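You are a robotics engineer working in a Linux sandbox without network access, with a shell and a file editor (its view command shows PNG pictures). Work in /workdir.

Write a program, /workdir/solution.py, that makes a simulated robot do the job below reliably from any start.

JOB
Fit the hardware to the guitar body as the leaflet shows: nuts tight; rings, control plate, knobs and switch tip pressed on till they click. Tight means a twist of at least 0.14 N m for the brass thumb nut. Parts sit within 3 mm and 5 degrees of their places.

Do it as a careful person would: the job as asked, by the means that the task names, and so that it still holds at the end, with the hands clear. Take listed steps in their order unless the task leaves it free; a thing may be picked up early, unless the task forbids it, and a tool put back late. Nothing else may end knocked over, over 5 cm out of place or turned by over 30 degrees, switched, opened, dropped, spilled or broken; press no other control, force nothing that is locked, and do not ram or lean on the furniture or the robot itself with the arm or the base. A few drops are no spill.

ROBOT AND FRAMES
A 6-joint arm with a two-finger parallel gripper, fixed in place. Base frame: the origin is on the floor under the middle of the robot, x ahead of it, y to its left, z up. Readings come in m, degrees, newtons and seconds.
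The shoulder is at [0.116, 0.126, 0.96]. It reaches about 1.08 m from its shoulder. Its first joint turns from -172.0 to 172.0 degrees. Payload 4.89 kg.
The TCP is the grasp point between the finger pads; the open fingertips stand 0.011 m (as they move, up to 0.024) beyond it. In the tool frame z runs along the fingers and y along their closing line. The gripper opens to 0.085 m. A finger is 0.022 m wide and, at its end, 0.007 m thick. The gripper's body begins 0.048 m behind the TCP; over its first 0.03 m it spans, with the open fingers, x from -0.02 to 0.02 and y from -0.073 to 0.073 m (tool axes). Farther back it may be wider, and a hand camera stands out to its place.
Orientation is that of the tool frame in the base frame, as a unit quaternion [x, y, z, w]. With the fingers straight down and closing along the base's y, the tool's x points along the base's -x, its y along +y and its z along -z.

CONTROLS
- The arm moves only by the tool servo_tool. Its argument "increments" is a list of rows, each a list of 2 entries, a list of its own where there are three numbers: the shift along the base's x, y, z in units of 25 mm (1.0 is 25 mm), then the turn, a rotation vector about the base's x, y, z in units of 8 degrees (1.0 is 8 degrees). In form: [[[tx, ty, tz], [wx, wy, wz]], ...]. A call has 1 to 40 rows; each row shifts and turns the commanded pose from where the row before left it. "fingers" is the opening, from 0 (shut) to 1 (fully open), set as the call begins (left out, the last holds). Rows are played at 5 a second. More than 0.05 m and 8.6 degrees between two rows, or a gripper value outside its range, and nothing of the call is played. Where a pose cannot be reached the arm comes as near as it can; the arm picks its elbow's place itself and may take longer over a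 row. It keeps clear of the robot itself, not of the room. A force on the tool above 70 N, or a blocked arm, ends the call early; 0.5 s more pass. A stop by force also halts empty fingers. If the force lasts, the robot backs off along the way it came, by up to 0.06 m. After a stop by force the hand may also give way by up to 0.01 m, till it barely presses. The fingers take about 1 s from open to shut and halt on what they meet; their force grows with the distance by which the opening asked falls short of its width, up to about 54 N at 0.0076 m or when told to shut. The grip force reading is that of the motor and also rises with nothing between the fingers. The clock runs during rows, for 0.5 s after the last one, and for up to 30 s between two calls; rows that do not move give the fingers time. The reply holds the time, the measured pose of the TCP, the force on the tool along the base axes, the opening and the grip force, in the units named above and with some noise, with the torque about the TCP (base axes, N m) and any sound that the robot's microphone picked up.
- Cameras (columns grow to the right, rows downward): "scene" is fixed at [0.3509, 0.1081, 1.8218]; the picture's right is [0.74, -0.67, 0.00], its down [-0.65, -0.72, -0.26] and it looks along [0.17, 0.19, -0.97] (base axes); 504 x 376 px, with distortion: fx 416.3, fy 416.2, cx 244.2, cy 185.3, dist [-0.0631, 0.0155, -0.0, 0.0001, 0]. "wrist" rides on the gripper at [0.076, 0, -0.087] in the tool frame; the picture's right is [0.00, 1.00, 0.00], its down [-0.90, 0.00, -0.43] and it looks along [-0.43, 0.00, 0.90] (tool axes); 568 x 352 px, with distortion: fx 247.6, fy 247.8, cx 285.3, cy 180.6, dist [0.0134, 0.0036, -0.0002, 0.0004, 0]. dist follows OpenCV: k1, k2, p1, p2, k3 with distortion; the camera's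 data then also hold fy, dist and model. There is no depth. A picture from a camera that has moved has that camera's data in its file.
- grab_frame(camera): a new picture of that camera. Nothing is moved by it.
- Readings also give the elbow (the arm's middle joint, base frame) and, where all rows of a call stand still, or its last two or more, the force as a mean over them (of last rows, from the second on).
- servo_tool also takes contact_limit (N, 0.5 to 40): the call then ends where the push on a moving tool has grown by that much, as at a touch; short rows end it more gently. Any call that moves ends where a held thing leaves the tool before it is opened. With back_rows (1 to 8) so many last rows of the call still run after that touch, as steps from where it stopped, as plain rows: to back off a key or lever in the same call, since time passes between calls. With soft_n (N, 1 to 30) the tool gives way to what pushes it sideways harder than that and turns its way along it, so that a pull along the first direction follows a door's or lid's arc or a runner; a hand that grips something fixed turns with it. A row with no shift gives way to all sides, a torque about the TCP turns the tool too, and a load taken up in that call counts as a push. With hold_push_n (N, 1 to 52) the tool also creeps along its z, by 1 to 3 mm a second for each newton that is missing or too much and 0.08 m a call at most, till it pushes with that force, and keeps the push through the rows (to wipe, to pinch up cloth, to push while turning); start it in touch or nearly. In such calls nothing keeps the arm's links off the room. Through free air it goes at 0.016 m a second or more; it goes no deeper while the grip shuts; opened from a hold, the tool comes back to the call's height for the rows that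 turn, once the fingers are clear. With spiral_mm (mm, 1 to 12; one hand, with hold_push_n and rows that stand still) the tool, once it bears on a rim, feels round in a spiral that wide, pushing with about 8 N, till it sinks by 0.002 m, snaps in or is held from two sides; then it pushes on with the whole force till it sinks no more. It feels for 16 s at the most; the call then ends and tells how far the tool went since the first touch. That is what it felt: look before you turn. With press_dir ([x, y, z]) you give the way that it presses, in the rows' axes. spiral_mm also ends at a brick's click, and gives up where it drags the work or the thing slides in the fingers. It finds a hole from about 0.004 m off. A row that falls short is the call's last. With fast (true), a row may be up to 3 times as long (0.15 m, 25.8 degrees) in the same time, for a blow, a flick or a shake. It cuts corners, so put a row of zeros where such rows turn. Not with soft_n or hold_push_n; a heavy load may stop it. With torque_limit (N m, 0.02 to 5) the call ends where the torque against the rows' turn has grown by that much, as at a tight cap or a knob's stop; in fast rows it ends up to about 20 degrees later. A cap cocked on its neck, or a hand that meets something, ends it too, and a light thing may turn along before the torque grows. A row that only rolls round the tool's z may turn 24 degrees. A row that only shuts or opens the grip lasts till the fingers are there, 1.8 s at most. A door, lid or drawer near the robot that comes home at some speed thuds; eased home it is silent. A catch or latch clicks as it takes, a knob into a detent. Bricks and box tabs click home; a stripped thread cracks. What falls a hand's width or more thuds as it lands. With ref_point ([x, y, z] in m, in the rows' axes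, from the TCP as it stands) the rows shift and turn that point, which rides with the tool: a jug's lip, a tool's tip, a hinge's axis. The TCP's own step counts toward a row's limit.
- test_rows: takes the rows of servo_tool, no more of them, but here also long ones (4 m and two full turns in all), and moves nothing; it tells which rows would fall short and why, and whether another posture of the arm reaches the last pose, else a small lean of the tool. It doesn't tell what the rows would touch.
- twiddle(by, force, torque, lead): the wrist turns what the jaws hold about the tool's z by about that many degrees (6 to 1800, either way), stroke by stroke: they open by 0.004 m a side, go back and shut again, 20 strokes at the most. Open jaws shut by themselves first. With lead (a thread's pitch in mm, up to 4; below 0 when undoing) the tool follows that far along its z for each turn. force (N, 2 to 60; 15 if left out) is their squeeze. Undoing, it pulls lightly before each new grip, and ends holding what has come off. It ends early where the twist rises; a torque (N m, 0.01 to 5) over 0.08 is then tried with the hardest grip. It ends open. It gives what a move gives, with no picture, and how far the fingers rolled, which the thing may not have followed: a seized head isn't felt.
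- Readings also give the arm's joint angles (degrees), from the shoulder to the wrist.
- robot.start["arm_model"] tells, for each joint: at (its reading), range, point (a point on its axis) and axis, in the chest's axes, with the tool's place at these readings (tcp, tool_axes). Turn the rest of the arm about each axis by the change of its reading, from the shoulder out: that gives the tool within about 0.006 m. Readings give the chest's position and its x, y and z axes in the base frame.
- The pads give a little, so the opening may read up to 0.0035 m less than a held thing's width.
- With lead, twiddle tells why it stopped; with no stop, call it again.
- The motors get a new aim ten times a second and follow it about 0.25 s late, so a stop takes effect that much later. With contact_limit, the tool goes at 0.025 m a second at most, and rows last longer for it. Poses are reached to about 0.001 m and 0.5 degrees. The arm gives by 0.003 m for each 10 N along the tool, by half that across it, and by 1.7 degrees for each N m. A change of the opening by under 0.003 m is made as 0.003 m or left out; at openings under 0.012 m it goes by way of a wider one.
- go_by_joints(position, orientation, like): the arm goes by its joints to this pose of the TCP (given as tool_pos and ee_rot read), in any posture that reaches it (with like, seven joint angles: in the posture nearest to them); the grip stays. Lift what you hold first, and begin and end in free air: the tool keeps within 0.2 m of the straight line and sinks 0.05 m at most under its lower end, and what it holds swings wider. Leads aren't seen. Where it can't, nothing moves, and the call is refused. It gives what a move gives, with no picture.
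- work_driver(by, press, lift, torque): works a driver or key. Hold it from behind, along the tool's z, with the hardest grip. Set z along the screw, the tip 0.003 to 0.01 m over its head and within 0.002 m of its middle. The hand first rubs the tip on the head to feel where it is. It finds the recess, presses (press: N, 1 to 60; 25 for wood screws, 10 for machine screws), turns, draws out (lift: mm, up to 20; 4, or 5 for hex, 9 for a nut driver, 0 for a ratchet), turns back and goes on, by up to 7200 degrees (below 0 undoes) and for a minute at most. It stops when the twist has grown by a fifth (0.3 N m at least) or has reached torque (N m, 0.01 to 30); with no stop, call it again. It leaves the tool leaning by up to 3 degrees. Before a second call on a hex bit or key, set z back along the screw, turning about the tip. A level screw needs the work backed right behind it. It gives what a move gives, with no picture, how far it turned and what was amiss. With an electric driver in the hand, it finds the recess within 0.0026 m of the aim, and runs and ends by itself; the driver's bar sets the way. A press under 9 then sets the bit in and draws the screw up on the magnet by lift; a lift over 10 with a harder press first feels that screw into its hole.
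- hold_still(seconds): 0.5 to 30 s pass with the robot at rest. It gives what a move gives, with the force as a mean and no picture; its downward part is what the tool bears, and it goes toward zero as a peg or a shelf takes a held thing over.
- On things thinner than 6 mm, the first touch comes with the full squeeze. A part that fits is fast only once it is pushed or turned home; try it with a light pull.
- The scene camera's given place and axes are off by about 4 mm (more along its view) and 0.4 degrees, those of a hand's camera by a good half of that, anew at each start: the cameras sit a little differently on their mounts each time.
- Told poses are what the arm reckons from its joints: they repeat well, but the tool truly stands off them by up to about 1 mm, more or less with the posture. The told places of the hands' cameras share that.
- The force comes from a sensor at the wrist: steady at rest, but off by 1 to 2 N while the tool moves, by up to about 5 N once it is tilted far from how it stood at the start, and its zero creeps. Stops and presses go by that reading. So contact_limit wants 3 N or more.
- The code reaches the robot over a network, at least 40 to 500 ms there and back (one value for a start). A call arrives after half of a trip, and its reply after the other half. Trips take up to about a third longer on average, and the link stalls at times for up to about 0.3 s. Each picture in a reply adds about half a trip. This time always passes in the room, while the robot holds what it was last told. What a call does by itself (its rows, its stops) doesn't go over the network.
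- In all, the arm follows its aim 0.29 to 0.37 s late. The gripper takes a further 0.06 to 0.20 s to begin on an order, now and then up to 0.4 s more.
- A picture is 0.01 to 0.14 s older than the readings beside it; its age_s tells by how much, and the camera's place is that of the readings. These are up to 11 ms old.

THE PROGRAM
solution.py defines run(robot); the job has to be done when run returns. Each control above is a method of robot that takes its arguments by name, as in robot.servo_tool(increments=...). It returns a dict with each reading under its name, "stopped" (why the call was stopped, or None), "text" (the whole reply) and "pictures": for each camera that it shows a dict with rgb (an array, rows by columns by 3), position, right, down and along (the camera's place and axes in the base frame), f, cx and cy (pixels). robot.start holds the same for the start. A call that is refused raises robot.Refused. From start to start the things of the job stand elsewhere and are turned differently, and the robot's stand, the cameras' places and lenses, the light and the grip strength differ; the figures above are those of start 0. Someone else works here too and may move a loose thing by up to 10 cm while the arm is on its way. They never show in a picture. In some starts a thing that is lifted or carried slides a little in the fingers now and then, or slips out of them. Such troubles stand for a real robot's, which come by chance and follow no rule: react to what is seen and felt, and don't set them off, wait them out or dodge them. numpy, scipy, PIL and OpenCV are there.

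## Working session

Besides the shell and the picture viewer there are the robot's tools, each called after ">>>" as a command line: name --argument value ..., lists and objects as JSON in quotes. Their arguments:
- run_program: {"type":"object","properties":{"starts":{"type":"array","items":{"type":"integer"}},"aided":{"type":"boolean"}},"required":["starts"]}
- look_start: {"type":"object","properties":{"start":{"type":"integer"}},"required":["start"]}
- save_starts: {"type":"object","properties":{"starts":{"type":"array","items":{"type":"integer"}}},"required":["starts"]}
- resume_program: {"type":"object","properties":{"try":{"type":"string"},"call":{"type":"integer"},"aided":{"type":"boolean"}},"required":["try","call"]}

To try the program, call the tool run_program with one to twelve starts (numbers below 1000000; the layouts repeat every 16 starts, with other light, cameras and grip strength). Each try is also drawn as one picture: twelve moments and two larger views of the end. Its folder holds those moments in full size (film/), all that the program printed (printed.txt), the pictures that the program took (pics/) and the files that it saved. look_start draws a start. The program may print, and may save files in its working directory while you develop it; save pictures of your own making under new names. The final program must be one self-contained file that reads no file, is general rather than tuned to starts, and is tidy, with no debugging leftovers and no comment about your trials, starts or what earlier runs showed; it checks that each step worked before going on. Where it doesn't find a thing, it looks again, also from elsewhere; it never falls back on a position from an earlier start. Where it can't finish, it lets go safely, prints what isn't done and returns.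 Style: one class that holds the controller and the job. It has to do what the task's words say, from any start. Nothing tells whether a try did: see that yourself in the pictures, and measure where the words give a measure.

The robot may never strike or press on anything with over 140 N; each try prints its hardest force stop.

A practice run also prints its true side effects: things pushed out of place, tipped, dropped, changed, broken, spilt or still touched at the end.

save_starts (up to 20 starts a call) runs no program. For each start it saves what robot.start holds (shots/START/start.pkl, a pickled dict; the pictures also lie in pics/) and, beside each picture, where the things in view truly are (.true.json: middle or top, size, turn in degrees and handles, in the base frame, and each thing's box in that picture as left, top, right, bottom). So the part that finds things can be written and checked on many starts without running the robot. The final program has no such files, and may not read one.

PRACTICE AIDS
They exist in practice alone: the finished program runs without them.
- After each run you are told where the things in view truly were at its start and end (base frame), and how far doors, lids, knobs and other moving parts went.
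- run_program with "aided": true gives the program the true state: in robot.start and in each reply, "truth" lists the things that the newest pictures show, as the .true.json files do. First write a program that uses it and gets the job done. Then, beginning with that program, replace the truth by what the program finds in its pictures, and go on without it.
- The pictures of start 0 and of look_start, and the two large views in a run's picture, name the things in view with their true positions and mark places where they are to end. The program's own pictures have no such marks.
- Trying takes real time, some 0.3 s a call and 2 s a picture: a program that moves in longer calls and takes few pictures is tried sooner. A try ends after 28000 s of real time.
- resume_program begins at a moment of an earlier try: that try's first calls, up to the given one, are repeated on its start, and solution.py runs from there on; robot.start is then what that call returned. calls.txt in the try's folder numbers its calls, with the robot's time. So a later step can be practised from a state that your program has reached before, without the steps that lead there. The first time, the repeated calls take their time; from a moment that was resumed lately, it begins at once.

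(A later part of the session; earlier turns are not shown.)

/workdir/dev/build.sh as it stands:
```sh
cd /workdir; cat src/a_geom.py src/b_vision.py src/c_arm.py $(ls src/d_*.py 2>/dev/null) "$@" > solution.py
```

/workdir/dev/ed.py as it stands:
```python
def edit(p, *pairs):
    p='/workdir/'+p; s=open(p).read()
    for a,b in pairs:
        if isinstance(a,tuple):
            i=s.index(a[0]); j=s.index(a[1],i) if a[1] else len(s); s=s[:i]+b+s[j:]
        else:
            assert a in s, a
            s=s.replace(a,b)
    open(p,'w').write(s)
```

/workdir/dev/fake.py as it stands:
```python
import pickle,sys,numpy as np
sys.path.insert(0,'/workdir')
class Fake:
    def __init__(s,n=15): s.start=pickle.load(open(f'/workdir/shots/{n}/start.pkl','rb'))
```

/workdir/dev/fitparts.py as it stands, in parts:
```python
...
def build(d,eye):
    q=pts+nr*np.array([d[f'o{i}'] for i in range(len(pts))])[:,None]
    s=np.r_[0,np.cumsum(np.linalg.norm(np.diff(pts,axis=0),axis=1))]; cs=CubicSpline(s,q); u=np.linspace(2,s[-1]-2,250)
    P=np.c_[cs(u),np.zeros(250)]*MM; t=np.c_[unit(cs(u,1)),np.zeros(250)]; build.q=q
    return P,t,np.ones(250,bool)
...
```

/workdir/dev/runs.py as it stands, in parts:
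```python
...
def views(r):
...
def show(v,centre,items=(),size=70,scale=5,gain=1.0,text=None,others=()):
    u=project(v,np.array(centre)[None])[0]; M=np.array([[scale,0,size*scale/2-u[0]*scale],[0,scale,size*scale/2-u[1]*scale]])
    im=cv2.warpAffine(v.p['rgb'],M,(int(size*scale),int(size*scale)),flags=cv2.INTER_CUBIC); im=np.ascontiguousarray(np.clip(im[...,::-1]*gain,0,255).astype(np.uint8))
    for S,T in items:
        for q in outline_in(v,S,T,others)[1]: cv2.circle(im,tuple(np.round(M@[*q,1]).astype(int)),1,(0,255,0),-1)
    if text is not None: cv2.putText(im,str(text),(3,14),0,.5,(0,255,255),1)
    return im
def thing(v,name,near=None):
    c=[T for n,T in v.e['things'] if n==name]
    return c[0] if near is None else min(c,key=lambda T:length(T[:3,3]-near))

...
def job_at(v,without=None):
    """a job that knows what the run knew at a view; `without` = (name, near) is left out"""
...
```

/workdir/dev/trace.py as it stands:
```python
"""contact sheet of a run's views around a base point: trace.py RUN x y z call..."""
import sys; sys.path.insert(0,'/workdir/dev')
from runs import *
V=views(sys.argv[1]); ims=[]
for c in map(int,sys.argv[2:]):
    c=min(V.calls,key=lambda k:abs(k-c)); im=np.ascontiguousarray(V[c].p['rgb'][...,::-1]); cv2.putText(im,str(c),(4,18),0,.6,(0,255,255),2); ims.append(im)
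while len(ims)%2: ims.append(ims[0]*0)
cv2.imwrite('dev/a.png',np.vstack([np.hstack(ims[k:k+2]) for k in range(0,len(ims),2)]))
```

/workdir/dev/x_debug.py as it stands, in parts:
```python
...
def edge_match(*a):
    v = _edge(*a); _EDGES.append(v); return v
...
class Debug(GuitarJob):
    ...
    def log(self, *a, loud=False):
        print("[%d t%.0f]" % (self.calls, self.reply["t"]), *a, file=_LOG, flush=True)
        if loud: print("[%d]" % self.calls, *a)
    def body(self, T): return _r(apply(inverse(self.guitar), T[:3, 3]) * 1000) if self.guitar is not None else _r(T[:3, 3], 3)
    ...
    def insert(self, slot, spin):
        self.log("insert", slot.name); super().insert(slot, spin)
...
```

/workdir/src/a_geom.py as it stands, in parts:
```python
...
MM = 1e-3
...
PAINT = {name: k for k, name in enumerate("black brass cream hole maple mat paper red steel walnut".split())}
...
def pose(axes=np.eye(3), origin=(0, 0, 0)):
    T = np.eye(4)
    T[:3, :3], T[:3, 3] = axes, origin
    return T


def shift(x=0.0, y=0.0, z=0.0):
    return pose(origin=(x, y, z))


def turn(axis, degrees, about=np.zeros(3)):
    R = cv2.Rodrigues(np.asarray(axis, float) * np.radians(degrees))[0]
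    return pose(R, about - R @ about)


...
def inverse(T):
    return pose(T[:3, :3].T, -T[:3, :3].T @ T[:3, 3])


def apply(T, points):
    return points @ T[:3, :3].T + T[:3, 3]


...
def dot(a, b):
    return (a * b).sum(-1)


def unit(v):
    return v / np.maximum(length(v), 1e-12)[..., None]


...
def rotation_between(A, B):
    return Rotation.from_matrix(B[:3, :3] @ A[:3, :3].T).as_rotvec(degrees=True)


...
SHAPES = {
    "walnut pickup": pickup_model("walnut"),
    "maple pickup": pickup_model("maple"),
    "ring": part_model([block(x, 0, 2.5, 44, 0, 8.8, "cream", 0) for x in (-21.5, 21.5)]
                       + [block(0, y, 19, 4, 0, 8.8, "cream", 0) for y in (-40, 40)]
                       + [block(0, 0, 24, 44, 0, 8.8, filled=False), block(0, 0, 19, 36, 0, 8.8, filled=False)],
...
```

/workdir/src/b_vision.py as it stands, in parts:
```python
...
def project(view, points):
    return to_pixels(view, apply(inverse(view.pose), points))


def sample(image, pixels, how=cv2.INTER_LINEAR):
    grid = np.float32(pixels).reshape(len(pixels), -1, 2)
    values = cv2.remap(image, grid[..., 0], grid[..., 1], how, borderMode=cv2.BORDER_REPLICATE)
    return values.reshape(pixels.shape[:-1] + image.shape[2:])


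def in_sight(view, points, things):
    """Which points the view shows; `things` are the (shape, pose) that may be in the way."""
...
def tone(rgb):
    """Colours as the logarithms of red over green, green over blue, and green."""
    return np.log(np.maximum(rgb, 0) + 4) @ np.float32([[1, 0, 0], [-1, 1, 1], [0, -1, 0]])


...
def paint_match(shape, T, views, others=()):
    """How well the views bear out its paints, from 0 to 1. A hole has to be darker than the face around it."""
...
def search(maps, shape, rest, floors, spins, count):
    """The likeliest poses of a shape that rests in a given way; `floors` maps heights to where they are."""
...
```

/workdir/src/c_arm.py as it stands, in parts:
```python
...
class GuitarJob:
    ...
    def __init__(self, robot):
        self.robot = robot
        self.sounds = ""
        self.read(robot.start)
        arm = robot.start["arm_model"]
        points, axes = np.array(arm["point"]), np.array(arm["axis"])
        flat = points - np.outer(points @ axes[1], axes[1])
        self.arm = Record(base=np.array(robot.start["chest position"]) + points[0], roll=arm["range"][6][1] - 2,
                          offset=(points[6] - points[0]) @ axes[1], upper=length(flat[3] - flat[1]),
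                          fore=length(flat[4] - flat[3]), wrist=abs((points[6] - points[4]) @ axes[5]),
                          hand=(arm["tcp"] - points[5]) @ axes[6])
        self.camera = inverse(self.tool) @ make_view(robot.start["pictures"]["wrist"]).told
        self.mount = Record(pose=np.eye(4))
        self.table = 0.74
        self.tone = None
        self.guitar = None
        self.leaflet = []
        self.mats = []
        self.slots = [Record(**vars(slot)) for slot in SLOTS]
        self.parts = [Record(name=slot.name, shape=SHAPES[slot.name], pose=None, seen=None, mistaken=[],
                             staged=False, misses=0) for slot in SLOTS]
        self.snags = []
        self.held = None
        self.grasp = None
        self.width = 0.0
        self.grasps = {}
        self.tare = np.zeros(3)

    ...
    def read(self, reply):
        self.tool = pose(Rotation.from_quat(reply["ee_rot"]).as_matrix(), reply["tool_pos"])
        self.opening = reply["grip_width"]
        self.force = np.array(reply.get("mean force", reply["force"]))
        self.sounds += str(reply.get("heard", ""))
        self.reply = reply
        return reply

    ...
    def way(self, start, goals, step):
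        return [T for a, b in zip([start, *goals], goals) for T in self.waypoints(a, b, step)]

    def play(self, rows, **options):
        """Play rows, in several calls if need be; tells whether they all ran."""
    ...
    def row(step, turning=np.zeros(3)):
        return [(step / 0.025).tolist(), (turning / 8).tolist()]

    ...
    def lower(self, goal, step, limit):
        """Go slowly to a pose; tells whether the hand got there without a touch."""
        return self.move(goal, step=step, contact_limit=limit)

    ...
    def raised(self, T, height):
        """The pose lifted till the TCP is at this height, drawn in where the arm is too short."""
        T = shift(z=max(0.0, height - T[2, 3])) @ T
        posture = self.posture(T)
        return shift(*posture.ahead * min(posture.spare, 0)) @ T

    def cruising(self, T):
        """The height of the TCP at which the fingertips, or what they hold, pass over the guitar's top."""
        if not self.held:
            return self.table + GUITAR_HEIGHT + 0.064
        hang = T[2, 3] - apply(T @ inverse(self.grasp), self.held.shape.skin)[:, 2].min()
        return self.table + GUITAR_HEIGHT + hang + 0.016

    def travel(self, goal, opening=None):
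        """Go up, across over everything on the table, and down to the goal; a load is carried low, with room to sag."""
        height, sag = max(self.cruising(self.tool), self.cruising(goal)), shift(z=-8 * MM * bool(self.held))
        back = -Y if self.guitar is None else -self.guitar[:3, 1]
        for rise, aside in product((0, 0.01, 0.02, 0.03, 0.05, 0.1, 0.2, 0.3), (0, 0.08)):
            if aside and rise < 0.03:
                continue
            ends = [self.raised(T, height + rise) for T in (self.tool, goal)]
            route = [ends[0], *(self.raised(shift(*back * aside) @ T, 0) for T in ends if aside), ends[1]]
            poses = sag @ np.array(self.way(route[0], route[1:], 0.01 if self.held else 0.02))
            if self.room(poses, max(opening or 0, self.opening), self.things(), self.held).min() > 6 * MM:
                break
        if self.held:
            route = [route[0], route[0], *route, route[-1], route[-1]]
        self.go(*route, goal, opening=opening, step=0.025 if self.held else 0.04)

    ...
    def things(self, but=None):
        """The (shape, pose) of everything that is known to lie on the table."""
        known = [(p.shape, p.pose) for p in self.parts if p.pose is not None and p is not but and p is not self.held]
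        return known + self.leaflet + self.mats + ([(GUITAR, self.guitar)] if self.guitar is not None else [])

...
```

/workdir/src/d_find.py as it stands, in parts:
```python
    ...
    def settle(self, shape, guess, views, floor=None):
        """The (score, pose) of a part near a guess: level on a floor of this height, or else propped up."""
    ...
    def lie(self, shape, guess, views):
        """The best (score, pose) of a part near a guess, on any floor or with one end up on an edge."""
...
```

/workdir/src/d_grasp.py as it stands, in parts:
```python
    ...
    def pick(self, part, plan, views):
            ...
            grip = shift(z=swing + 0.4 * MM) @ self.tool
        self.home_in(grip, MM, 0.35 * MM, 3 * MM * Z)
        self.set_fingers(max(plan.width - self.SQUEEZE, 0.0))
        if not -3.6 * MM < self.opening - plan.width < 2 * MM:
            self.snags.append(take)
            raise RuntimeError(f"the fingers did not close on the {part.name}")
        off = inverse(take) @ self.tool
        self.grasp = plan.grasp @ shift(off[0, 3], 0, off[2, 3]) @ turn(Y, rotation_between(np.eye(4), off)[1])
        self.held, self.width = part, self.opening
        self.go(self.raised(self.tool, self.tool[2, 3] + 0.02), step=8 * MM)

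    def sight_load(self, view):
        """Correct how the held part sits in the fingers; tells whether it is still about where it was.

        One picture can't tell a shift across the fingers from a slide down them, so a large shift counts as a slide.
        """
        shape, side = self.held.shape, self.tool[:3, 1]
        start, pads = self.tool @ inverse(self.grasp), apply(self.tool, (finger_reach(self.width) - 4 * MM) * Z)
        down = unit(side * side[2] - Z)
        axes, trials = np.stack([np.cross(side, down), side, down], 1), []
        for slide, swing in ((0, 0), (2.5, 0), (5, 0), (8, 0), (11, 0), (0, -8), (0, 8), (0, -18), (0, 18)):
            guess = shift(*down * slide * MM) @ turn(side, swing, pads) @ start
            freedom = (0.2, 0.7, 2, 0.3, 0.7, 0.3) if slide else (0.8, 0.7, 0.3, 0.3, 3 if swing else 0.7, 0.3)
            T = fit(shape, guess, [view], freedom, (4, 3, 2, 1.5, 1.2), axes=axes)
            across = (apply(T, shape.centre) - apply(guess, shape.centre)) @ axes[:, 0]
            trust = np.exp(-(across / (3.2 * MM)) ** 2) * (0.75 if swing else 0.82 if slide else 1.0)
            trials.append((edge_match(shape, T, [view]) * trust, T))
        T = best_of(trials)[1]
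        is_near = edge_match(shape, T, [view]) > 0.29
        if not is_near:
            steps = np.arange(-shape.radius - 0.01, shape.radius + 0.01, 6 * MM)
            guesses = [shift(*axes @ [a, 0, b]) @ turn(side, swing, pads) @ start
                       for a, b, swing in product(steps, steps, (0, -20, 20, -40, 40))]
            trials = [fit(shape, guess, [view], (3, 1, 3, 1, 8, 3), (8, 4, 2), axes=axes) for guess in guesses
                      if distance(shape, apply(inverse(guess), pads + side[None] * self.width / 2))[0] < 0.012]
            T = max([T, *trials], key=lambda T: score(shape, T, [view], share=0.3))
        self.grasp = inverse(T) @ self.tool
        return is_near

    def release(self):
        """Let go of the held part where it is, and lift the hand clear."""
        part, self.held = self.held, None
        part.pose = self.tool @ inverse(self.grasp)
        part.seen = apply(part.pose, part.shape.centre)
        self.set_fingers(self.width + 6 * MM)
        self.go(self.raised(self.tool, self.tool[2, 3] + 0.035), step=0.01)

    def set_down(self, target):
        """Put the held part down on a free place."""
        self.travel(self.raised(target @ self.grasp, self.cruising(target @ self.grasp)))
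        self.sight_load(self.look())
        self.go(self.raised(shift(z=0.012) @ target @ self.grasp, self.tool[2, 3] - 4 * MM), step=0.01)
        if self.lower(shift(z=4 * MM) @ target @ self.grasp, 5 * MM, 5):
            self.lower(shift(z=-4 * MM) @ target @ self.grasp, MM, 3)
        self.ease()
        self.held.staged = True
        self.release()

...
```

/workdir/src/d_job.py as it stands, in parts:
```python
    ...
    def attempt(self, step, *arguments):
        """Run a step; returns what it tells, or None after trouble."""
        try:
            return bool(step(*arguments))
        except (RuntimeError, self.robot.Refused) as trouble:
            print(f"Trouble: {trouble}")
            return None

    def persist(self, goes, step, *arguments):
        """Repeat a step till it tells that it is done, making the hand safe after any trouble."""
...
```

View /workdir/dev/a.png

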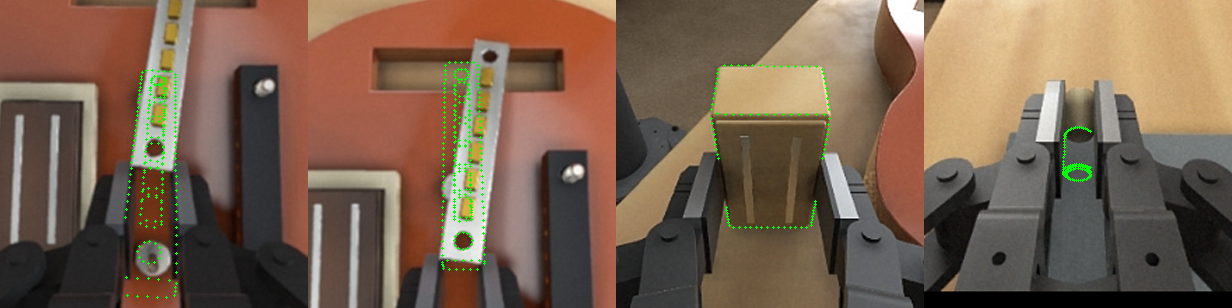

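```bash
cd /workdir; python3 - <<'E'
import sys; sys.path.insert(0,'dev')
from ed import edit
edit('src/d_grasp.py',
(("        is_near = edge_match(","    def release("),'''        if edge_match(shape, T, [view]) < 0.29:
            self.sag = 0.04
            return False
        self.grasp = inverse(T) @ self.tool
        return True

'''),
("self.held, self.width = part, self.opening","self.held, self.width, self.sag = part, self.opening, 8 * MM"),
("""tells whether it is still about where it was.""","""tells whether it was made out there."""),
("""        if self.lower(shift(z=4 * MM) @ target @ self.grasp, 5 * MM, 5):""","""        if self.lower(shift(z=4 * MM) @ target @ self.grasp, 4 * MM, 4):"""))
edit('src/c_arm.py',
("        self.width = 0.0\n","        self.width = 0.0\n        self.sag = 0.0\n"),
("GUITAR_HEIGHT + hang + 0.016","GUITAR_HEIGHT + hang + self.sag + 8 * MM"),
("shift(z=-8 * MM * bool(self.held))","shift(z=-self.sag if self.held else 0.0)"))
E
cat > dev/x_stress.py <<'E'


# ================= development only: forced drops =================
_RNG = np.random.default_rng(SEED)
class Stress(Debug):
    armed = None; dropped = {}
    def pick(self, part, plan, views):
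        super().pick(part, plan, views)
        n = self.dropped.get(id(self.slot), 0)
        self.armed = _RNG.uniform(0, 1) if n < DROPS and (ONLY is None or part.name in ONLY) else None
    def move(self, *goals, step=0.04, **options):
        if self.held and self.armed is not None and not options:
            poses = self.way(self.tool, goals, step)
            rows = [self.row(b[:3, 3] - a[:3, 3], rotation_between(a, b)) for a, b in zip([self.tool] + poses, poses)] + [self.STILL]
            late = self.armed > 0.8
            if len(goals) > 1 and not late or len(goals) == 1 and late:
                moving = [k for k, r in enumerate(rows) if np.abs(r[0]).max() > 0.1 or np.abs(r[1]).max() > 0.2] or [0]
                k = moving[min(int(self.armed / 0.8 * len(moving)), len(moving) - 1)] if not late else 0
                self.armed = None; self.dropped[id(self.slot)] = self.dropped.get(id(self.slot), 0) + 1
                if k: self.play(rows[:k])
                self.log("DROP", self.held.name, self.body(self.tool @ inverse(self.grasp)), "row", k, "of", len(rows))
                self.read(self.robot.servo_tool(increments=rows[k:k + 3], fingers=min((self.width + 7 * MM) / self.FULL_OPENING, 1)))
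                self.play([self.STILL] * 4, fingers=max(self.width - self.SQUEEZE, 0) / self.FULL_OPENING)
                return False if self.reply["stopped"] else super().move(*goals[-2:], step=step)
        return super().move(*goals, step=step, **options)
    def tighten(self, slot):
        if not FAST: return super().tighten(slot)
    def do(self):
        self.persist(2, self.survey)
        for slot in self.slots:
            if not self.persist(9, self.fill, slot):
                self.log("GAVE UP", slot.name, loud=True)
                if slot.name == "control plate": break
        self.attempt(self.go, self.raised(self.tool, self.table + 0.25))
Debug.attempt = lambda self, step, *a: _quiet(self, step, *a)
def _quiet(self, step, *a):
    try: return bool(step(*a))
    except (RuntimeError, self.robot.Refused) as e:
        if step.__name__ != "fill": self.log("TROUBLE in", step.__name__, e, loud=True)
_log = Debug.log
Debug.log = lambda self, *a, loud=False: _log(self, *a, loud=loud and not str(a[0]).startswith(("HUNT", "inspect")))
Debug = Stress
E
cat > dev/stress.sh <<'E'
# stress.sh SEED DROPS ONLY(python) FAST
cd /workdir; echo "SEED, DROPS, ONLY, FAST = ${1:-0}, ${2:-1}, ${3:-None}, ${4:-True}" > /tmp/cfg.py; sed 's/default_rng(SEED)/default_rng([SEED, int(time.time())])/' dev/x_stress.py > /tmp/xs.py; bash dev/build.sh dev/x_debug.py /tmp/cfg.py /tmp/xs.py; python3 -c "import solution"
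E
cat > dev/drops.sh <<'E'
#!/bin/bash
# what followed each drop
for r in "$@"; do echo "--- $r"; grep -E "DROP|TROUBLE|HUNT|SHOVE|GAVE|   close|\] pick |\] done|FAR|Error|end t|force on|thud" runs/$r/log.txt | python3 -c "
import sys,re
on=False; out=''
for l in sys.stdin:
    m=re.match(r'\[(\d+) t\d+\]\s+(.*)',l); c,t=m[1],m[2]
    if t.startswith('DROP') or (not on and re.match('TROUBLE|SHOVE|GAVE|HUNT|.*FAR|.*force on',t)):
        if out: print(out)
        on=True; out=c+' '+(re.sub(r'\.\d','',t.split(' row')[0])[:90])+':'; continue
    if not on: continue
    if t.startswith('close'): m=re.search(r'(\S+) (\[.*\] t\d+|None)',t); out+=' c%s(%s)'%(m[1][1:],m[2].split()[-1])
    elif t.startswith('pick'): out+=' P'+re.search(r'tilt (\S+)',t)[1]+'s'*('shallow' in t)
    elif t.startswith('TROUBLE'): out+='' if 'slipped' in t else ' !%s[%s]'%(c,' '.join(t.split()[-3:]))
    elif t.startswith('done'): print(out,'OK'); out=''; on=False
    elif t.startswith('GAVE'): print(out,'GAVE UP',c); out=''; on=False
    else: out+=' '+('FORCE '+c if 'force on' in t else t.split()[0] if t.split()[0].isupper() else t[-20:])
print(out)
"; done
E
bash dev/stress.sh 1 1
```

```text
(no output)
```

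>>> run_program --starts '[0,3]'

```text
start 0: the program ran to its end; ended at 315 s after 142 calls; force stops 0; side effects: none; picture: runs/027_start0/film.png
truly, at the start (base frame, m): guitar body middle [0.547, 0.335, 0.773], turned -37.0 degrees; maple pickup middle [0.674, 0.068, 0.762], turned 53.0 degrees; walnut pickup middle [0.885, 0.126, 0.762], turned -12.0 degrees; bridge middle [0.341, 0.653, 0.756], turned 85.0 degrees; tailpiece middle [0.383, 0.604, 0.755], turned -42.0 degrees; pickup ring middle [0.709, 0.118, 0.753], turned -129.0 degrees; pickup ring middle [0.784, 0.031, 0.753], turned 135.0 degrees; brass thumb nut middle [0.42, 0.534, 0.755], turned -129.0 degrees; brass thumb nut middle [0.422, 0.681, 0.746], turned 112.0 degrees; control plate middle [0.293, 0.527, 0.764], turned -25.0 degrees; wooden knob middle [0.417, 0.589, 0.757], turned 48.0 degrees; wooden knob middle [0.304, 0.415, 0.757], turned 32.0 degrees; switch tip middle [0.242, 0.444, 0.746], turned -76.0 degrees; pickup board middle [0.777, 0.095, 0.744], turned -42.0 degrees
truly, at the end (base frame, m): guitar body middle [0.547, 0.335, 0.773], turned -37.0 degrees; maple pickup middle [0.599, 0.296, 0.781], turned -37.0 degrees; walnut pickup middle [0.539, 0.341, 0.781], turned -37.0 degrees; bridge middle [0.341, 0.653, 0.756], turned 85.0 degrees; tailpiece middle [0.383, 0.604, 0.755], turned -42.0 degrees; pickup ring middle [0.555, 0.327, 0.792], turned -47.0 degrees; pickup ring middle [0.784, 0.031, 0.753], turned 135.0 degrees; brass thumb nut middle [0.42, 0.534, 0.755], turned -129.0 degrees; brass thumb nut middle [0.422, 0.681, 0.746], turned 112.0 degrees; control plate middle [0.293, 0.527, 0.764], turned -25.0 degrees; wooden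 knob middle [0.417, 0.589, 0.757], turned 48.0 degrees; wooden knob middle [0.304, 0.415, 0.757], turned 32.0 degrees; switch tip middle [0.242, 0.444, 0.746], turned -76.0 degrees; guitar leaflet middle [0.78, 0.538, 0.873], turned -45.0 degrees; pickup board middle [0.777, 0.095, 0.744], turned -42.0 degrees; hardware board middle [0.338, 0.554, 0.744], turned -42.0 degrees
[142]  self.bring(slot)
  File "solution.py", line 1644, in bring
    views = self.locate(part)
  File "solution.py", line 1263, in locate
    value, T, views = self.look_closely(part, 60 + 50 * round_number)
  File "solution.py", line 1780, in look_closely
    v, T, views = super().look_closely(part, bearing)
  File "solution.py", line 1249, in look_closely
    trials = [self.polish(shape, trial, views) for trial in self.candidates(shape, maps, views, 1)[:2]]
  File "solution.py", line 1164, in polish
    points, centre = apply(T, shape.skin), apply(T, shape.centre)
  File "solution.py", line 54, in apply
    return points @ T[:3, :3].T + T[:3, 3]
TypeError: 'NoneType' object is not subscriptable
[142] end t315 cpu 73

start 3: the program ran to its end; ended at 1813 s after 733 calls; force stops 0; side effects: none; picture: runs/027_start3/film.png
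truly, at the start (base frame, m): guitar body middle [0.665, 0.501, 0.773], turned -45.0 degrees; maple pickup middle [0.866, 0.345, 0.762], turned 62.0 degrees; walnut pickup middle [0.94, 0.204, 0.762], turned -116.0 degrees; bridge middle [0.394, 0.792, 0.756], turned -39.0 degrees; tailpiece middle [0.45, 0.748, 0.755], turned -45.0 degrees; pickup ring middle [0.784, 0.238, 0.753], turned 150.0 degrees; pickup ring middle [0.85, 0.17, 0.753], turned 53.0 degrees; brass thumb nut middle [0.494, 0.641, 0.746], turned 115.0 degrees; brass thumb nut middle [0.542, 0.831, 0.746], turned -46.0 degrees; control plate middle [0.399, 0.645, 0.764], turned -57.0 degrees; wooden knob middle [0.499, 0.73, 0.757], turned -167.0 degrees; wooden knob middle [0.385, 0.542, 0.748], turned -99.0 degrees; switch tip middle [0.328, 0.601, 0.755], turned 117.0 degrees; hardware board middle [0.402, 0.699, 0.744], turned -45.0 degrees
truly, at the end (base frame, m): guitar body middle [0.662, 0.505, 0.773], turned -43.0 degrees; maple pickup middle [0.71, 0.462, 0.781], turned -43.0 degrees; walnut pickup middle [0.656, 0.513, 0.781], turned 137.0 degrees; bridge middle [0.556, 0.366, 0.747], turned 40.0 degrees; tailpiece middle [0.582, 0.58, 0.788], turned -43.0 degrees; pickup ring middle [0.656, 0.512, 0.785], turned -43.0 degrees; pickup ring middle [0.71, 0.462, 0.785], turned 137.0 degrees; brass thumb nut middle [0.555, 0.55, 0.806], turned 171.0 degrees; brass thumb nut middle [0.61, 0.61, 0.806], turned -171.0 degrees; control plate middle [0.549, 0.48, 0.785], turned -43.0 degrees; wooden knob middle [0.499, 0.73, 0.757], turned -167.0 degrees; wooden knob middle [0.385, 0.542, 0.748], turned -99.0 degrees; switch tip middle [0.33, 0.603, 0.755], turned 37.0 degrees; hardware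 board middle [0.402, 0.699, 0.744], turned -45.0 degrees; guitar leaflet middle [0.851, 0.686, 0.873], turned -43.0 degrees
[466] GAVE UP bridge
[732] GAVE UP control plate
[733] end t1813 cpu 297
```

```bash
cd /workdir; bash dev/drops.sh 027_start0 027_start3; bash dev/build.sh; python3 dev/trace.py 027_start0 140 142
```

```text
--- 027_start0
44 DROP walnut pickup [322, 32, 17]: HUNT c.67(t0) P0/0 OK
88 DROP maple pickup [64, -0, 24]: OK
--- 027_start3
43 DROP walnut pickup [330, -14, 16]: HUNT c.70(t0) P0/0 OK
97 DROP maple pickup [65, -0, 26]: OK
118 DROP ring [1, -5, 35]: !130[in its place] c.86(t18) P19/0 OK
186 DROP ring [63, -1, 26]: OK
217 DROP tailpiece [-206, 9, 45]: HUNT c.65(t0) P8/0 OK
270 DROP bridge [-228, 5, 45]: HUNT c.68(t90) P50/40 c.30(t89) c.36(t89) P65/25 !315[where it was] c.60(t89) c.54(t89) P15/75 c.31(t90) c.41(t90) P55/35 0.06] w13.9 FAR 0.22 !366[in the fingers]  0.1] w13.9 FAR 0.28 c.36(t89) P65/25 !420[in its place] c.39(t179) P15/75 !446[in its place] c.67(t179) P15/75 GAVE UP 466
488 DROP nut [-220, -67, 1]: HUNT c.64(t0) P0/0 OK
542 DROP nut [-282, 138, 46]: HUNT c.39(t179) P15/75 c.41(t90) P15/75 c.68(t0) P0/0 OK
629 DROP control plate [-288, -79, 52]: HUNT c.76(t0) P0/0 !655[in the fingers] c.87(t0) P5/5 !694[the control plate] !700[the control plate] !706[the control plate] !712[the control plate] !718[the control plate] !724[the control plate] !730[the control plate] GAVE UP 732
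Traceback (most recent call last):
  File "<string>", line 5, in <module>
    m=re.match(r'\[(\d+) t\d+\]\s+(.*)',l); c,t=m[1],m[2]
                                                ~^^^
TypeError: 'NoneType' object is not subscriptable
```

View /workdir/dev/a.png

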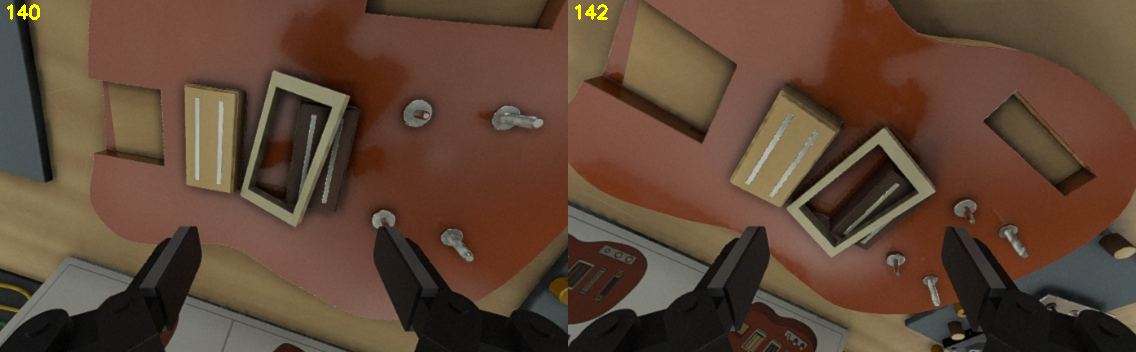

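```bash
cd /workdir; sed -i "s/m=re.match(r'\\\\\[(\\\\d+) t\\\\d+\\\\\]\\\\s+(.\*)',l); c,t=m\[1\],m\[2\]/m=re.match(r'\\\\[(\\\\d+) t\\\\d+\\\\]\\\\s+(.*)',l) or ['','','CRASH']; c,t=m[1],m[2]/" dev/drops.sh; grep -n "m=re.match" dev/drops.sh; awk -F'[][ ]' '($2>=270 && $2<=466)' runs/027_start3/log.txt | grep -vE "   guitar|====|staged|cand" | cut -c1-175
```

```text
7:    m=re.match(r'\[(\d+) t\d+\]\s+(.*)',l) or ['','','CRASH']; c,t=m[1],m[2]
[270 t594] DROP bridge [-228.9, 5.5, 45.8] row 12 of 23
[272 t598] TROUBLE the bridge has slipped out of the fingers
[274 t601] HUNT bridge 0
[284 t635]    close bridge 0.68 [0.51, 0.672, 0.747] t90 3
[284 t635] pick bridge [0.51, 0.672, 0.747] t90 c81 w14+6 tilt 50/40 tip [3.6, 26.9, 7.0] 
[290 t669]    lower [-228.9, 17.6, 16.0] -> [-229.1, 18.7, -11.3] free F [-0.2, 0.8, 0.0]
[293 t674]    picked w13.9 edges [0.85, 0.71] moved [0.0, 0.4, -0.6] off [0.5, 0.0, 0.0, 0.0, -0.2, -0.0]
[293 t674] set_down [-261.8, 0.7, 12.8] [0.0, -1.0, 0.0]
[296 t684]    inhand [-0.5, -0.3, 0.1] [-0.1, -0.1, 0.1] [0.66, 0.51, 0.5, 0.5, 0.52, 0.58, 0.56, 0.58, 0.45] w13.9 
[298 t689]    lower [-200.7, -0.4, 55.8, -15.6, 119.4] -> [-200.0, 0.6, 17.3, -15.6, 119.4] free F [-0.1, 0.0, -0.4]
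[299 t691]    lower [-200.0, 0.6, 17.3, -15.6, 119.4] -> [-200.0, 0.9, 12.9, -16.1, 119.1] touch F [-0.1, 0.3, 0.4]
[307 t714]    close bridge 0.30 [0.478, 0.681, 0.793] t89 3
[313 t746]    close bridge 0.36 [0.478, 0.681, 0.793] t89 3
[313 t746] pick bridge [0.478, 0.681, 0.793] t89 c51 w14+12 tilt 65/25 tip [0.0, 1.4, 2.4] 
[315 t772]    picked w26.0 edges [0.16, 0.54] moved [0.0, 0.0, 0.0] off 
[315 t772] TROUBLE the bridge is no longer where it was
[323 t798]    close bridge 0.60 [0.433, 0.707, 0.756] t89 3
[329 t825]    close bridge 0.54 [0.433, 0.707, 0.755] t89 3
[329 t825] pick bridge [0.433, 0.707, 0.755] t89 c45 w14+12 tilt 15/75 tip [-3.1, 0.8, 7.0] 
[334 t849]    lower [-304.2, -17.5, 26.4] -> [-304.6, -18.4, -2.0] free F [0.2, 0.1, 0.3]
[337 t854]    picked w13.9 edges [0.73, 0.68] moved [-0.0, -0.4, -0.2] off [0.1, 0.0, 0.2, 0.0, 0.0, 0.0]
[337 t854] set_down [-184.0, -135.0, 3.8] [0.0, -1.0, 0.0]
[339 t860]    inhand [-0.4, -0.5, -0.7] [0.0, 0.2, 0.1] [0.65, 0.66, 0.52, 0.45, 0.49, 0.46, 0.56, 0.41, 0.4] w13.9 
[341 t865]    lower [-122.8, -134.0, 55.0, 0.3, 127.2] -> [-122.1, -134.9, 8.2, 0.2, -126.9] free F [0.1, 0.2, 0.0]
[342 t867]    lower [-122.1, -134.9, 8.2, 0.2, -126.9] -> [-122.1, -134.5, 4.6, 0.1, -127.0] touch F [-0.2, 0.0, 1.2]
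[350 t890]    close bridge 0.31 [0.438, 0.532, 0.784] t90 3
[356 t919]    close bridge 0.41 [0.438, 0.532, 0.784] t90 3
[356 t919] pick bridge [0.438, 0.532, 0.784] t90 c55 w14+12 tilt 55/35 tip [0.0, -1.3, 3.6] 
[361 t944]    lower [-182.9, -123.9, 46.8] -> [-182.4, -123.2, 18.3] free F [-0.1, 0.3, 0.3]
[364 t950]    picked w13.9 edges [0.46, 0.49] moved [0.6, -0.0, -0.6] off [0.1, 0.0, 0.4, 0.0, 0.1, 0.0]
[364 t950] insert bridge
[366 t955]    inhand [0.0, 0.0, 0.0] [0.0, 0.0, 0.0] [0.15, 0.19, 0.16, 0.12, 0.14, 0.19, 0.22, 0.2, 0.06] w13.9 FAR 0.22
[366 t955] TROUBLE the bridge has shifted in the fingers
[367 t957] set_down [22.2, -135.3, 3.8] [0.0, 1.0, 0.0]
[369 t965]    inhand [0.0, 0.0, 0.0] [0.0, 0.0, 0.0] [0.15, 0.14, 0.23, 0.22, 0.28, 0.22, 0.22, 0.18, 0.1] w13.9 FAR 0.28
[371 t971]    lower [83.3, -135.7, 88.1, 89.7, 11.8] -> [83.2, -135.1, 20.4, 89.8, 11.8] touch F [-0.2, 0.1, 0.8]
[379 t994]    close bridge 0.36 [0.582, 0.384, 0.784] t89 3
[379 t994] pick bridge [0.582, 0.384, 0.784] t89 c44 w14+12 tilt 65/25 tip [0.0, -1.4, 2.4] 
[385 t1020]    lower [27.2, -158.3, 42.8] -> [27.4, -158.4, 14.9] free F [-0.3, -0.5, 0.0]
[389 t1026]    picked w13.9 edges [0.53, 0.57] moved [0.0, 0.0, -1.0] off [0.1, 0.0, 0.1, 0.0, -0.5, 0.0]
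[389 t1026] insert bridge
[391 t1034]    inhand [-1.3, -0.1, 0.5] [0.0, 0.8, 0.1] [0.4, 0.29, 0.22, 0.21, 0.21, 0.25, 0.2, 0.19, 0.2] w13.9 
[393 t1036]    inhand [-0.4, -0.1, 0.1] [0.0, -0.4, 0.0] [0.4, 0.26, 0.27, 0.19, 0.19, 0.25, 0.16, 0.17, 0.1] w13.9 
[396 t1043]    lower [0.3, 0.1, 20.0, -0.1, -0.1] -> [0.0, 0.3, 6.6, -0.2, -0.1] touch F [-0.4, 0.6, 0.5]
[397 t1060]    reply None {'the tool went since the first touch': [-0.0041, 0.0015, -0.001]} tcp [-66.1, -12.4, 30.2] w13.9 F [-0.3, -0.3, 6.6]
[397 t1060]    push {'hold_push_n': 12, 'spiral_mm': 2, 'press_dir': [0, 0, -1]} [-4.4, -1.3, 6.0, 0.5, 0.6] F [-0.6, 1.1, 7.0]
[404 t1069]    inhand [-0.7, -0.0, 0.2] [0.0, -0.2, 0.1] [0.42, 0.26, 0.25, 0.18, 0.18, 0.19, 0.17, 0.17, 0.21] w13.9 
[408 t1078]    lower [-0.1, 0.2, 20.1, 0.0, 0.4] -> [0.0, 0.6, 5.9, 0.0, 0.8] touch F [-0.1, 0.2, 0.7]
[409 t1084]    reply stopped in row 5: it sank and bears again, or is held from two sides; the commanded pose is now the measured o {'the tool went since the first touch': [0.
[409 t1084]    push {'hold_push_n': 12, 'spiral_mm': 2, 'press_dir': [0, 0, -1]} [-1.6, 2.0, 5.9, 0.2, 0.8] F [-1.0, -1.0, 7.6]
[416 t1097] inspect bridge False 0.32 [-0.9, 0.5, 6.9, 0.1, 0.2, 0.2]
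[420 t1110] inspect bridge False 0.31 [-0.7, 0.7, 6.2, 0.0, -0.1, 0.1]
[420 t1110] TROUBLE the bridge is not in its place
[426 t1123]    close bridge 0.39 [0.617, 0.55, 0.787] t179 2
[426 t1123] pick bridge [0.617, 0.55, 0.787] t179 c54 w14+12 tilt 15/75 tip [0.0, 1.1, 9.5] 
[432 t1143]    lower [-62.8, -3.3, 58.4] -> [-62.8, -3.0, 29.9] free F [0.5, -0.2, -0.2]
[435 t1148]    picked w13.9 edges [0.69, 0.47] moved [-1.9, 0.9, -0.0] off [0.1, 0.0, -0.0, 0.0, -0.1, 0.0]
[435 t1148] set_down [-70.0, -114.4, 43.8] [0.0, -1.0, 0.0]
[436 t1150]    reply stopped in row 5: the held thing left the tool; the commanded pose is now the measured one {} tcp [-63.3, -4.7, 85.7] w6.5 F [-0.2, -0.5, -0.5]
[436 t1150] TROUBLE the bridge has slipped out of the fingers
[442 t1162] inspect bridge False 0.35 [-0.6, 0.1, 6.5, 0.1, 0.1, -0.1]
[446 t1175] inspect bridge False 0.33 [-0.1, 0.1, 6.4, 0.0, -0.2, -0.2]
[446 t1175] TROUBLE the bridge is not in its place
[452 t1188]    close bridge 0.67 [0.618, 0.548, 0.79] t179 2
[452 t1188] pick bridge [0.618, 0.548, 0.79] t179 c54 w14+12 tilt 15/75 tip [0.0, 1.1, 9.5] 
[456 t1203]    lower [-62.3, -4.7, 61.6] -> [-62.1, -4.8, 33.3] free F [-0.1, -0.3, -0.3]
[459 t1209]    picked w13.9 edges [0.84, 0.79] moved [-0.4, 0.3, -0.0] off [-0.0, 0.0, 0.1, 0.0, 0.0, 0.0]
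[459 t1209] set_down [-70.0, -114.4, 43.8] [0.0, -1.0, 0.0]
[461 t1215]    inhand [-0.2, -0.1, -0.4] [-0.0, 0.1, -0.1] [0.58, 0.57, 0.34, 0.34, 0.33, 0.34, 0.3, 0.2, 0.25] w13.9 
[463 t1218]    lower [-8.3, -113.6, 55.9, -51.7, 92.1] -> [-8.4, -113.8, 47.6, -50.9, 91.7] free F [-0.5, 0.1, 0.5]
[464 t1220]    lower [-8.4, -113.8, 47.6, -50.9, 91.7] -> [-7.5, -114.2, 43.9, -51.0, 91.7] touch F [-0.2, 0.3, 1.0]
[466 t1224] GAVE UP bridge
```

```bash
cd /workdir
cat > dev/t9.py <<'E'
import sys,time; sys.path.insert(0,'/workdir/dev')
from runs import *
V=views('027_start3'); ims=[]
for cs,ref in (((309,311,313,315),315),((352,354,356,358),358)):
    for c in cs:
        c=min(V.calls,key=lambda k:abs(k-c)); v=V[c]; T=thing(V[min(V.calls,key=lambda k:abs(k-ref))],'bridge')
        ims.append(show(v,apply(T,SHAPES['bridge'].centre),[],size=200,scale=1.4,text=c))
        print(c,np.round(T[:3,2],2),np.round(unit(apply(T,SHAPES['bridge'].centre)-v.pose[:3,3]),2))
cv2.imwrite('dev/a.png',np.vstack([np.hstack(ims[:4]),np.hstack(ims[4:])]))
E
python3 dev/t9.py;  awk -F'[][ ]' '($2>=640 && $2<=700)' runs/027_start3/log.txt | grep -vE "====|staged|cand" | cut -c1-175
```

```text
309 [-0.49 -0.87  0.  ] [ 0.38  0.59 -0.71]
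311 [-0.49 -0.87  0.  ] [-0.38 -0.59 -0.72]
313 [-0.49 -0.87  0.  ] [ 0.12  0.22 -0.97]
315 [-0.49 -0.87  0.  ] [ 0.19  0.35 -0.92]
352 [ 0.76  0.65 -0.  ] [-0.55 -0.46 -0.7 ]
354 [ 0.76  0.65 -0.  ] [ 0.55  0.46 -0.7 ]
356 [ 0.76  0.65 -0.  ] [ 0.12  0.23 -0.97]
358 [ 0.76  0.65 -0.  ] [-0.21 -0.17 -0.96]
[641 t1619]    close control plate 0.76 [0.404, 0.675, 0.764] t0 2
[641 t1619] pick contro [0.404, 0.675, 0.764] t0 c21 w30+12 tilt 0/0 tip [0.0, -27.0, 7.6] 
[646 t1632]    lower [-332.0, -52.6, 29.7] -> [-332.9, -52.1, 1.9] free F [0.2, -0.1, 0.0]
[651 t1641]    picked w29.9 edges [0.77, 0.73] moved [0.5, 0.3, -0.0] off [0.3, 0.0, -0.3, 0.0, -0.4, 0.0]
[651 t1641] insert control plate
[653 t1647]    inhand [-3.7, -0.2, -8.4] [-0.1, 19.9, -0.2] [0.15, 0.12, 0.17, 0.17, 0.14, 0.13, 0.19, 0.16, 0.41] w29.9 
[653 t1647]    guitar [0.5, -0.5, -0.0, -0.0, -0.0, 0.1] [0.73]
[655 t1649]    inhand [-0.1, -0.1, -0.2] [-0.0, -0.0, 0.1] [0.43, 0.46, 0.34, 0.26, 0.14, 0.23, 0.23, 0.21, 0.13] w29.9 
[655 t1649]    guitar [0.1, 0.2, -0.0, 0.0, -0.0, 0.1] [0.65]
[655 t1649] TROUBLE the control plate has shifted too far in the fingers
[656 t1652] set_down [-300.0, -50.0, -31.0] [0.0, 0.0, 1.0]
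[658 t1659]    inhand [-0.2, 0.2, -0.1] [-0.1, 0.3, -0.0] [0.45, 0.45, 0.41, 0.22, 0.11, 0.17, 0.22, 0.11, 0.1] w29.9 
[660 t1664]    lower [-46.1, -234.6, 11.9, 0.0, 0.1] -> [-45.3, -234.2, -27.1, 0.0, 0.1] free F [-0.3, -0.4, -0.1]
[661 t1666]    lower [-45.3, -234.2, -27.1, 0.0, 0.1] -> [-45.9, -233.2, -31.5, 0.0, 0.1] touch F [-0.1, 0.1, 0.7]
[667 t1676]    close control plate 0.87 [0.409, 0.67, 0.764] t0 2
[667 t1676] pick contro [0.409, 0.67, 0.764] t0 c25 w30+12 tilt 5/5 tip [0.0, -26.8, 7.8] 
[671 t1689]    lower [-298.5, -22.7, 30.3] -> [-297.6, -22.7, 3.4] free F [0.0, -0.2, 0.0]
[674 t1694]    picked w29.9 edges [0.73, 0.76] moved [-0.1, 0.1, 0.0] off [0.2, 0.0, 0.2, 0.0, 0.3, 0.0]
[674 t1694] insert control plate
[676 t1701]    inhand [-0.3, -0.2, -0.1] [0.0, -0.3, 0.2] [0.7, 0.7, 0.66, 0.66, 0.49, 0.49, 0.44, 0.26, 0.2] w29.9 
[676 t1701]    guitar [-0.4, 0.3, -0.0, 0.0, -0.0, -0.0] [0.73]
[678 t1703]    inhand [0.1, 0.0, -0.2] [0.0, 0.1, 0.0] [0.71, 0.72, 0.72, 0.71, 0.43, 0.47, 0.45, 0.35, 0.25] w29.9 
[678 t1703]    guitar [-0.0, 0.0, -0.0, 0.0, -0.0, 0.1] [0.7]
[685 t1716]    lower [-0.2, 0.1, 2.4, 0.1, -0.1] -> [-0.6, -0.5, -6.0, 0.1, 0.0] free F [-1.1, 2.1, 2.6]
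[694 t1733]    guitar [0.1, -0.1, 0.0, 0.0, 0.0, -0.2] [0.6]
[694 t1733] inspect control plate True 0.80 [0.3, -0.3, -9.9, -0.1, -0.4, -0.1]
[694 t1733] TROUBLE no room for the hand over the control plate
[700 t1746]    guitar [0.5, -0.2, 0.0, -0.0, 0.0, -0.2] [0.66]
[700 t1746] inspect control plate True 0.77 [0.3, -0.4, -9.8, 0.1, -0.6, -0.1]
[700 t1746] TROUBLE no room for the hand over the control plate
```

View /workdir/dev/a.png

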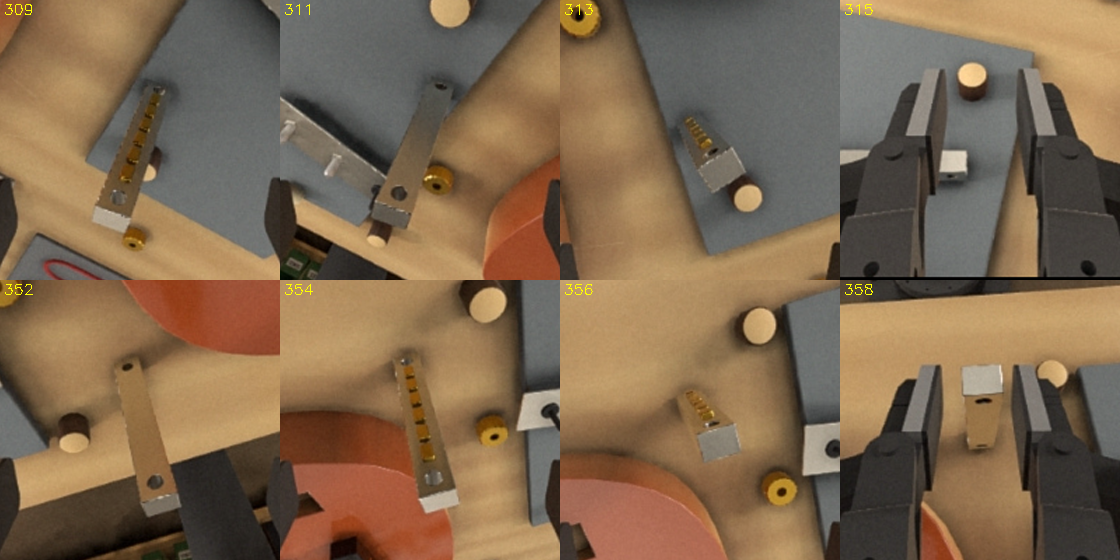

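```bash
cd /workdir; cat > dev/t9.py <<'E'
import sys,time; sys.path.insert(0,'/workdir/dev')
from runs import *
V=views('027_start3'); ims=[]; S=SHAPES['bridge']
for cs in ((346,348,350),(352,354,356),(303,305,307)):
    vs=[V[c] for c in cs]; G=thing(V[346] if cs[0]>340 else vs[0],'bridge'); job=job_at(vs[0],('bridge',G[:3,3])); 
    for name,g in (('true',G),('flip',G@turn(Y,180,np.array([0,0,.0055])))):
        v,T=job.settle(S,g,vs,0.0 if cs[0]>340 else .009); o=job.things()
        print(cs,name,"%.2f"%v,"edge %.2f paint %.2f"%(edge_match(S,T,vs,o,.3),paint_match(S,T,vs,o)),np.round(apply(T,S.centre)-apply(G,S.centre),4),np.round(rotation_between(g,T),1))
        if cs[0]==346: ims+=[show(w,apply(T,S.centre),[(S,T)],size=130,scale=2.4,text=name) for w in vs]
        for w in vs:
            p,n=apply(T,S.faces[:,:3]),S.faces[:,3:]@T[:3,:3].T; seen=(dot(unit(w.pose[:3,3]-p),n)>.35)&(S.paints==PAINT['brass']); seen[seen]=in_sight(w,p[seen]+n[seen]*2e-4,[(S,T)]) if seen.any() else False
            if seen.any(): print('    ',seen.sum(),np.round(np.median(tone(sample(w.image,project(w,p[seen])))-w.table,0),2))
cv2.imwrite('dev/a.png',np.vstack([np.hstack(ims[:3]),np.hstack(ims[3:])]))
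E
python3 dev/t9.py
```

```text
(346, 348, 350) true 0.19 edge 0.53 paint 0.31 [-0.0002 -0.0012 -0.0008] [-0.1 -0.3 -2. ]
     18 [ 0.28  1.35 -0.62]
     1 [ 0.07  0.82 -0.66]
(346, 348, 350) flip 0.31 edge 0.49 paint 0.58 [ 0.002   0.0008 -0.0008] [-0.1 -0.3 -1.6]
     18 [ 0.06  0.11 -0.24]
(352, 354, 356) true 0.26 edge 0.53 paint 0.42 [-0.0004 -0.0011 -0.0009] [-0.1 -0.2 -4.2]
     18 [ 0.27  1.34 -0.62]
     1 [ 0.1   0.84 -0.5 ]
(352, 354, 356) flip 0.32 edge 0.49 paint 0.59 [ 0.0019  0.0008 -0.0009] [-0.1 -0.2 -4.2]
     18 [ 0.06  0.11 -0.25]
(303, 305, 307) true 0.20 edge 0.49 paint 0.37 [-0.  0. -0.] [-0. -0. -2.]
     18 [ 0.14  0.98 -0.93]
     1 [ 0.15  0.78 -0.63]
(303, 305, 307) flip 0.22 edge 0.46 paint 0.43 [ 0.0015  0.0026 -0.    ] [-0.  -0.  -1.9]
     18 [-0.14 -0.23 -0.53]
```

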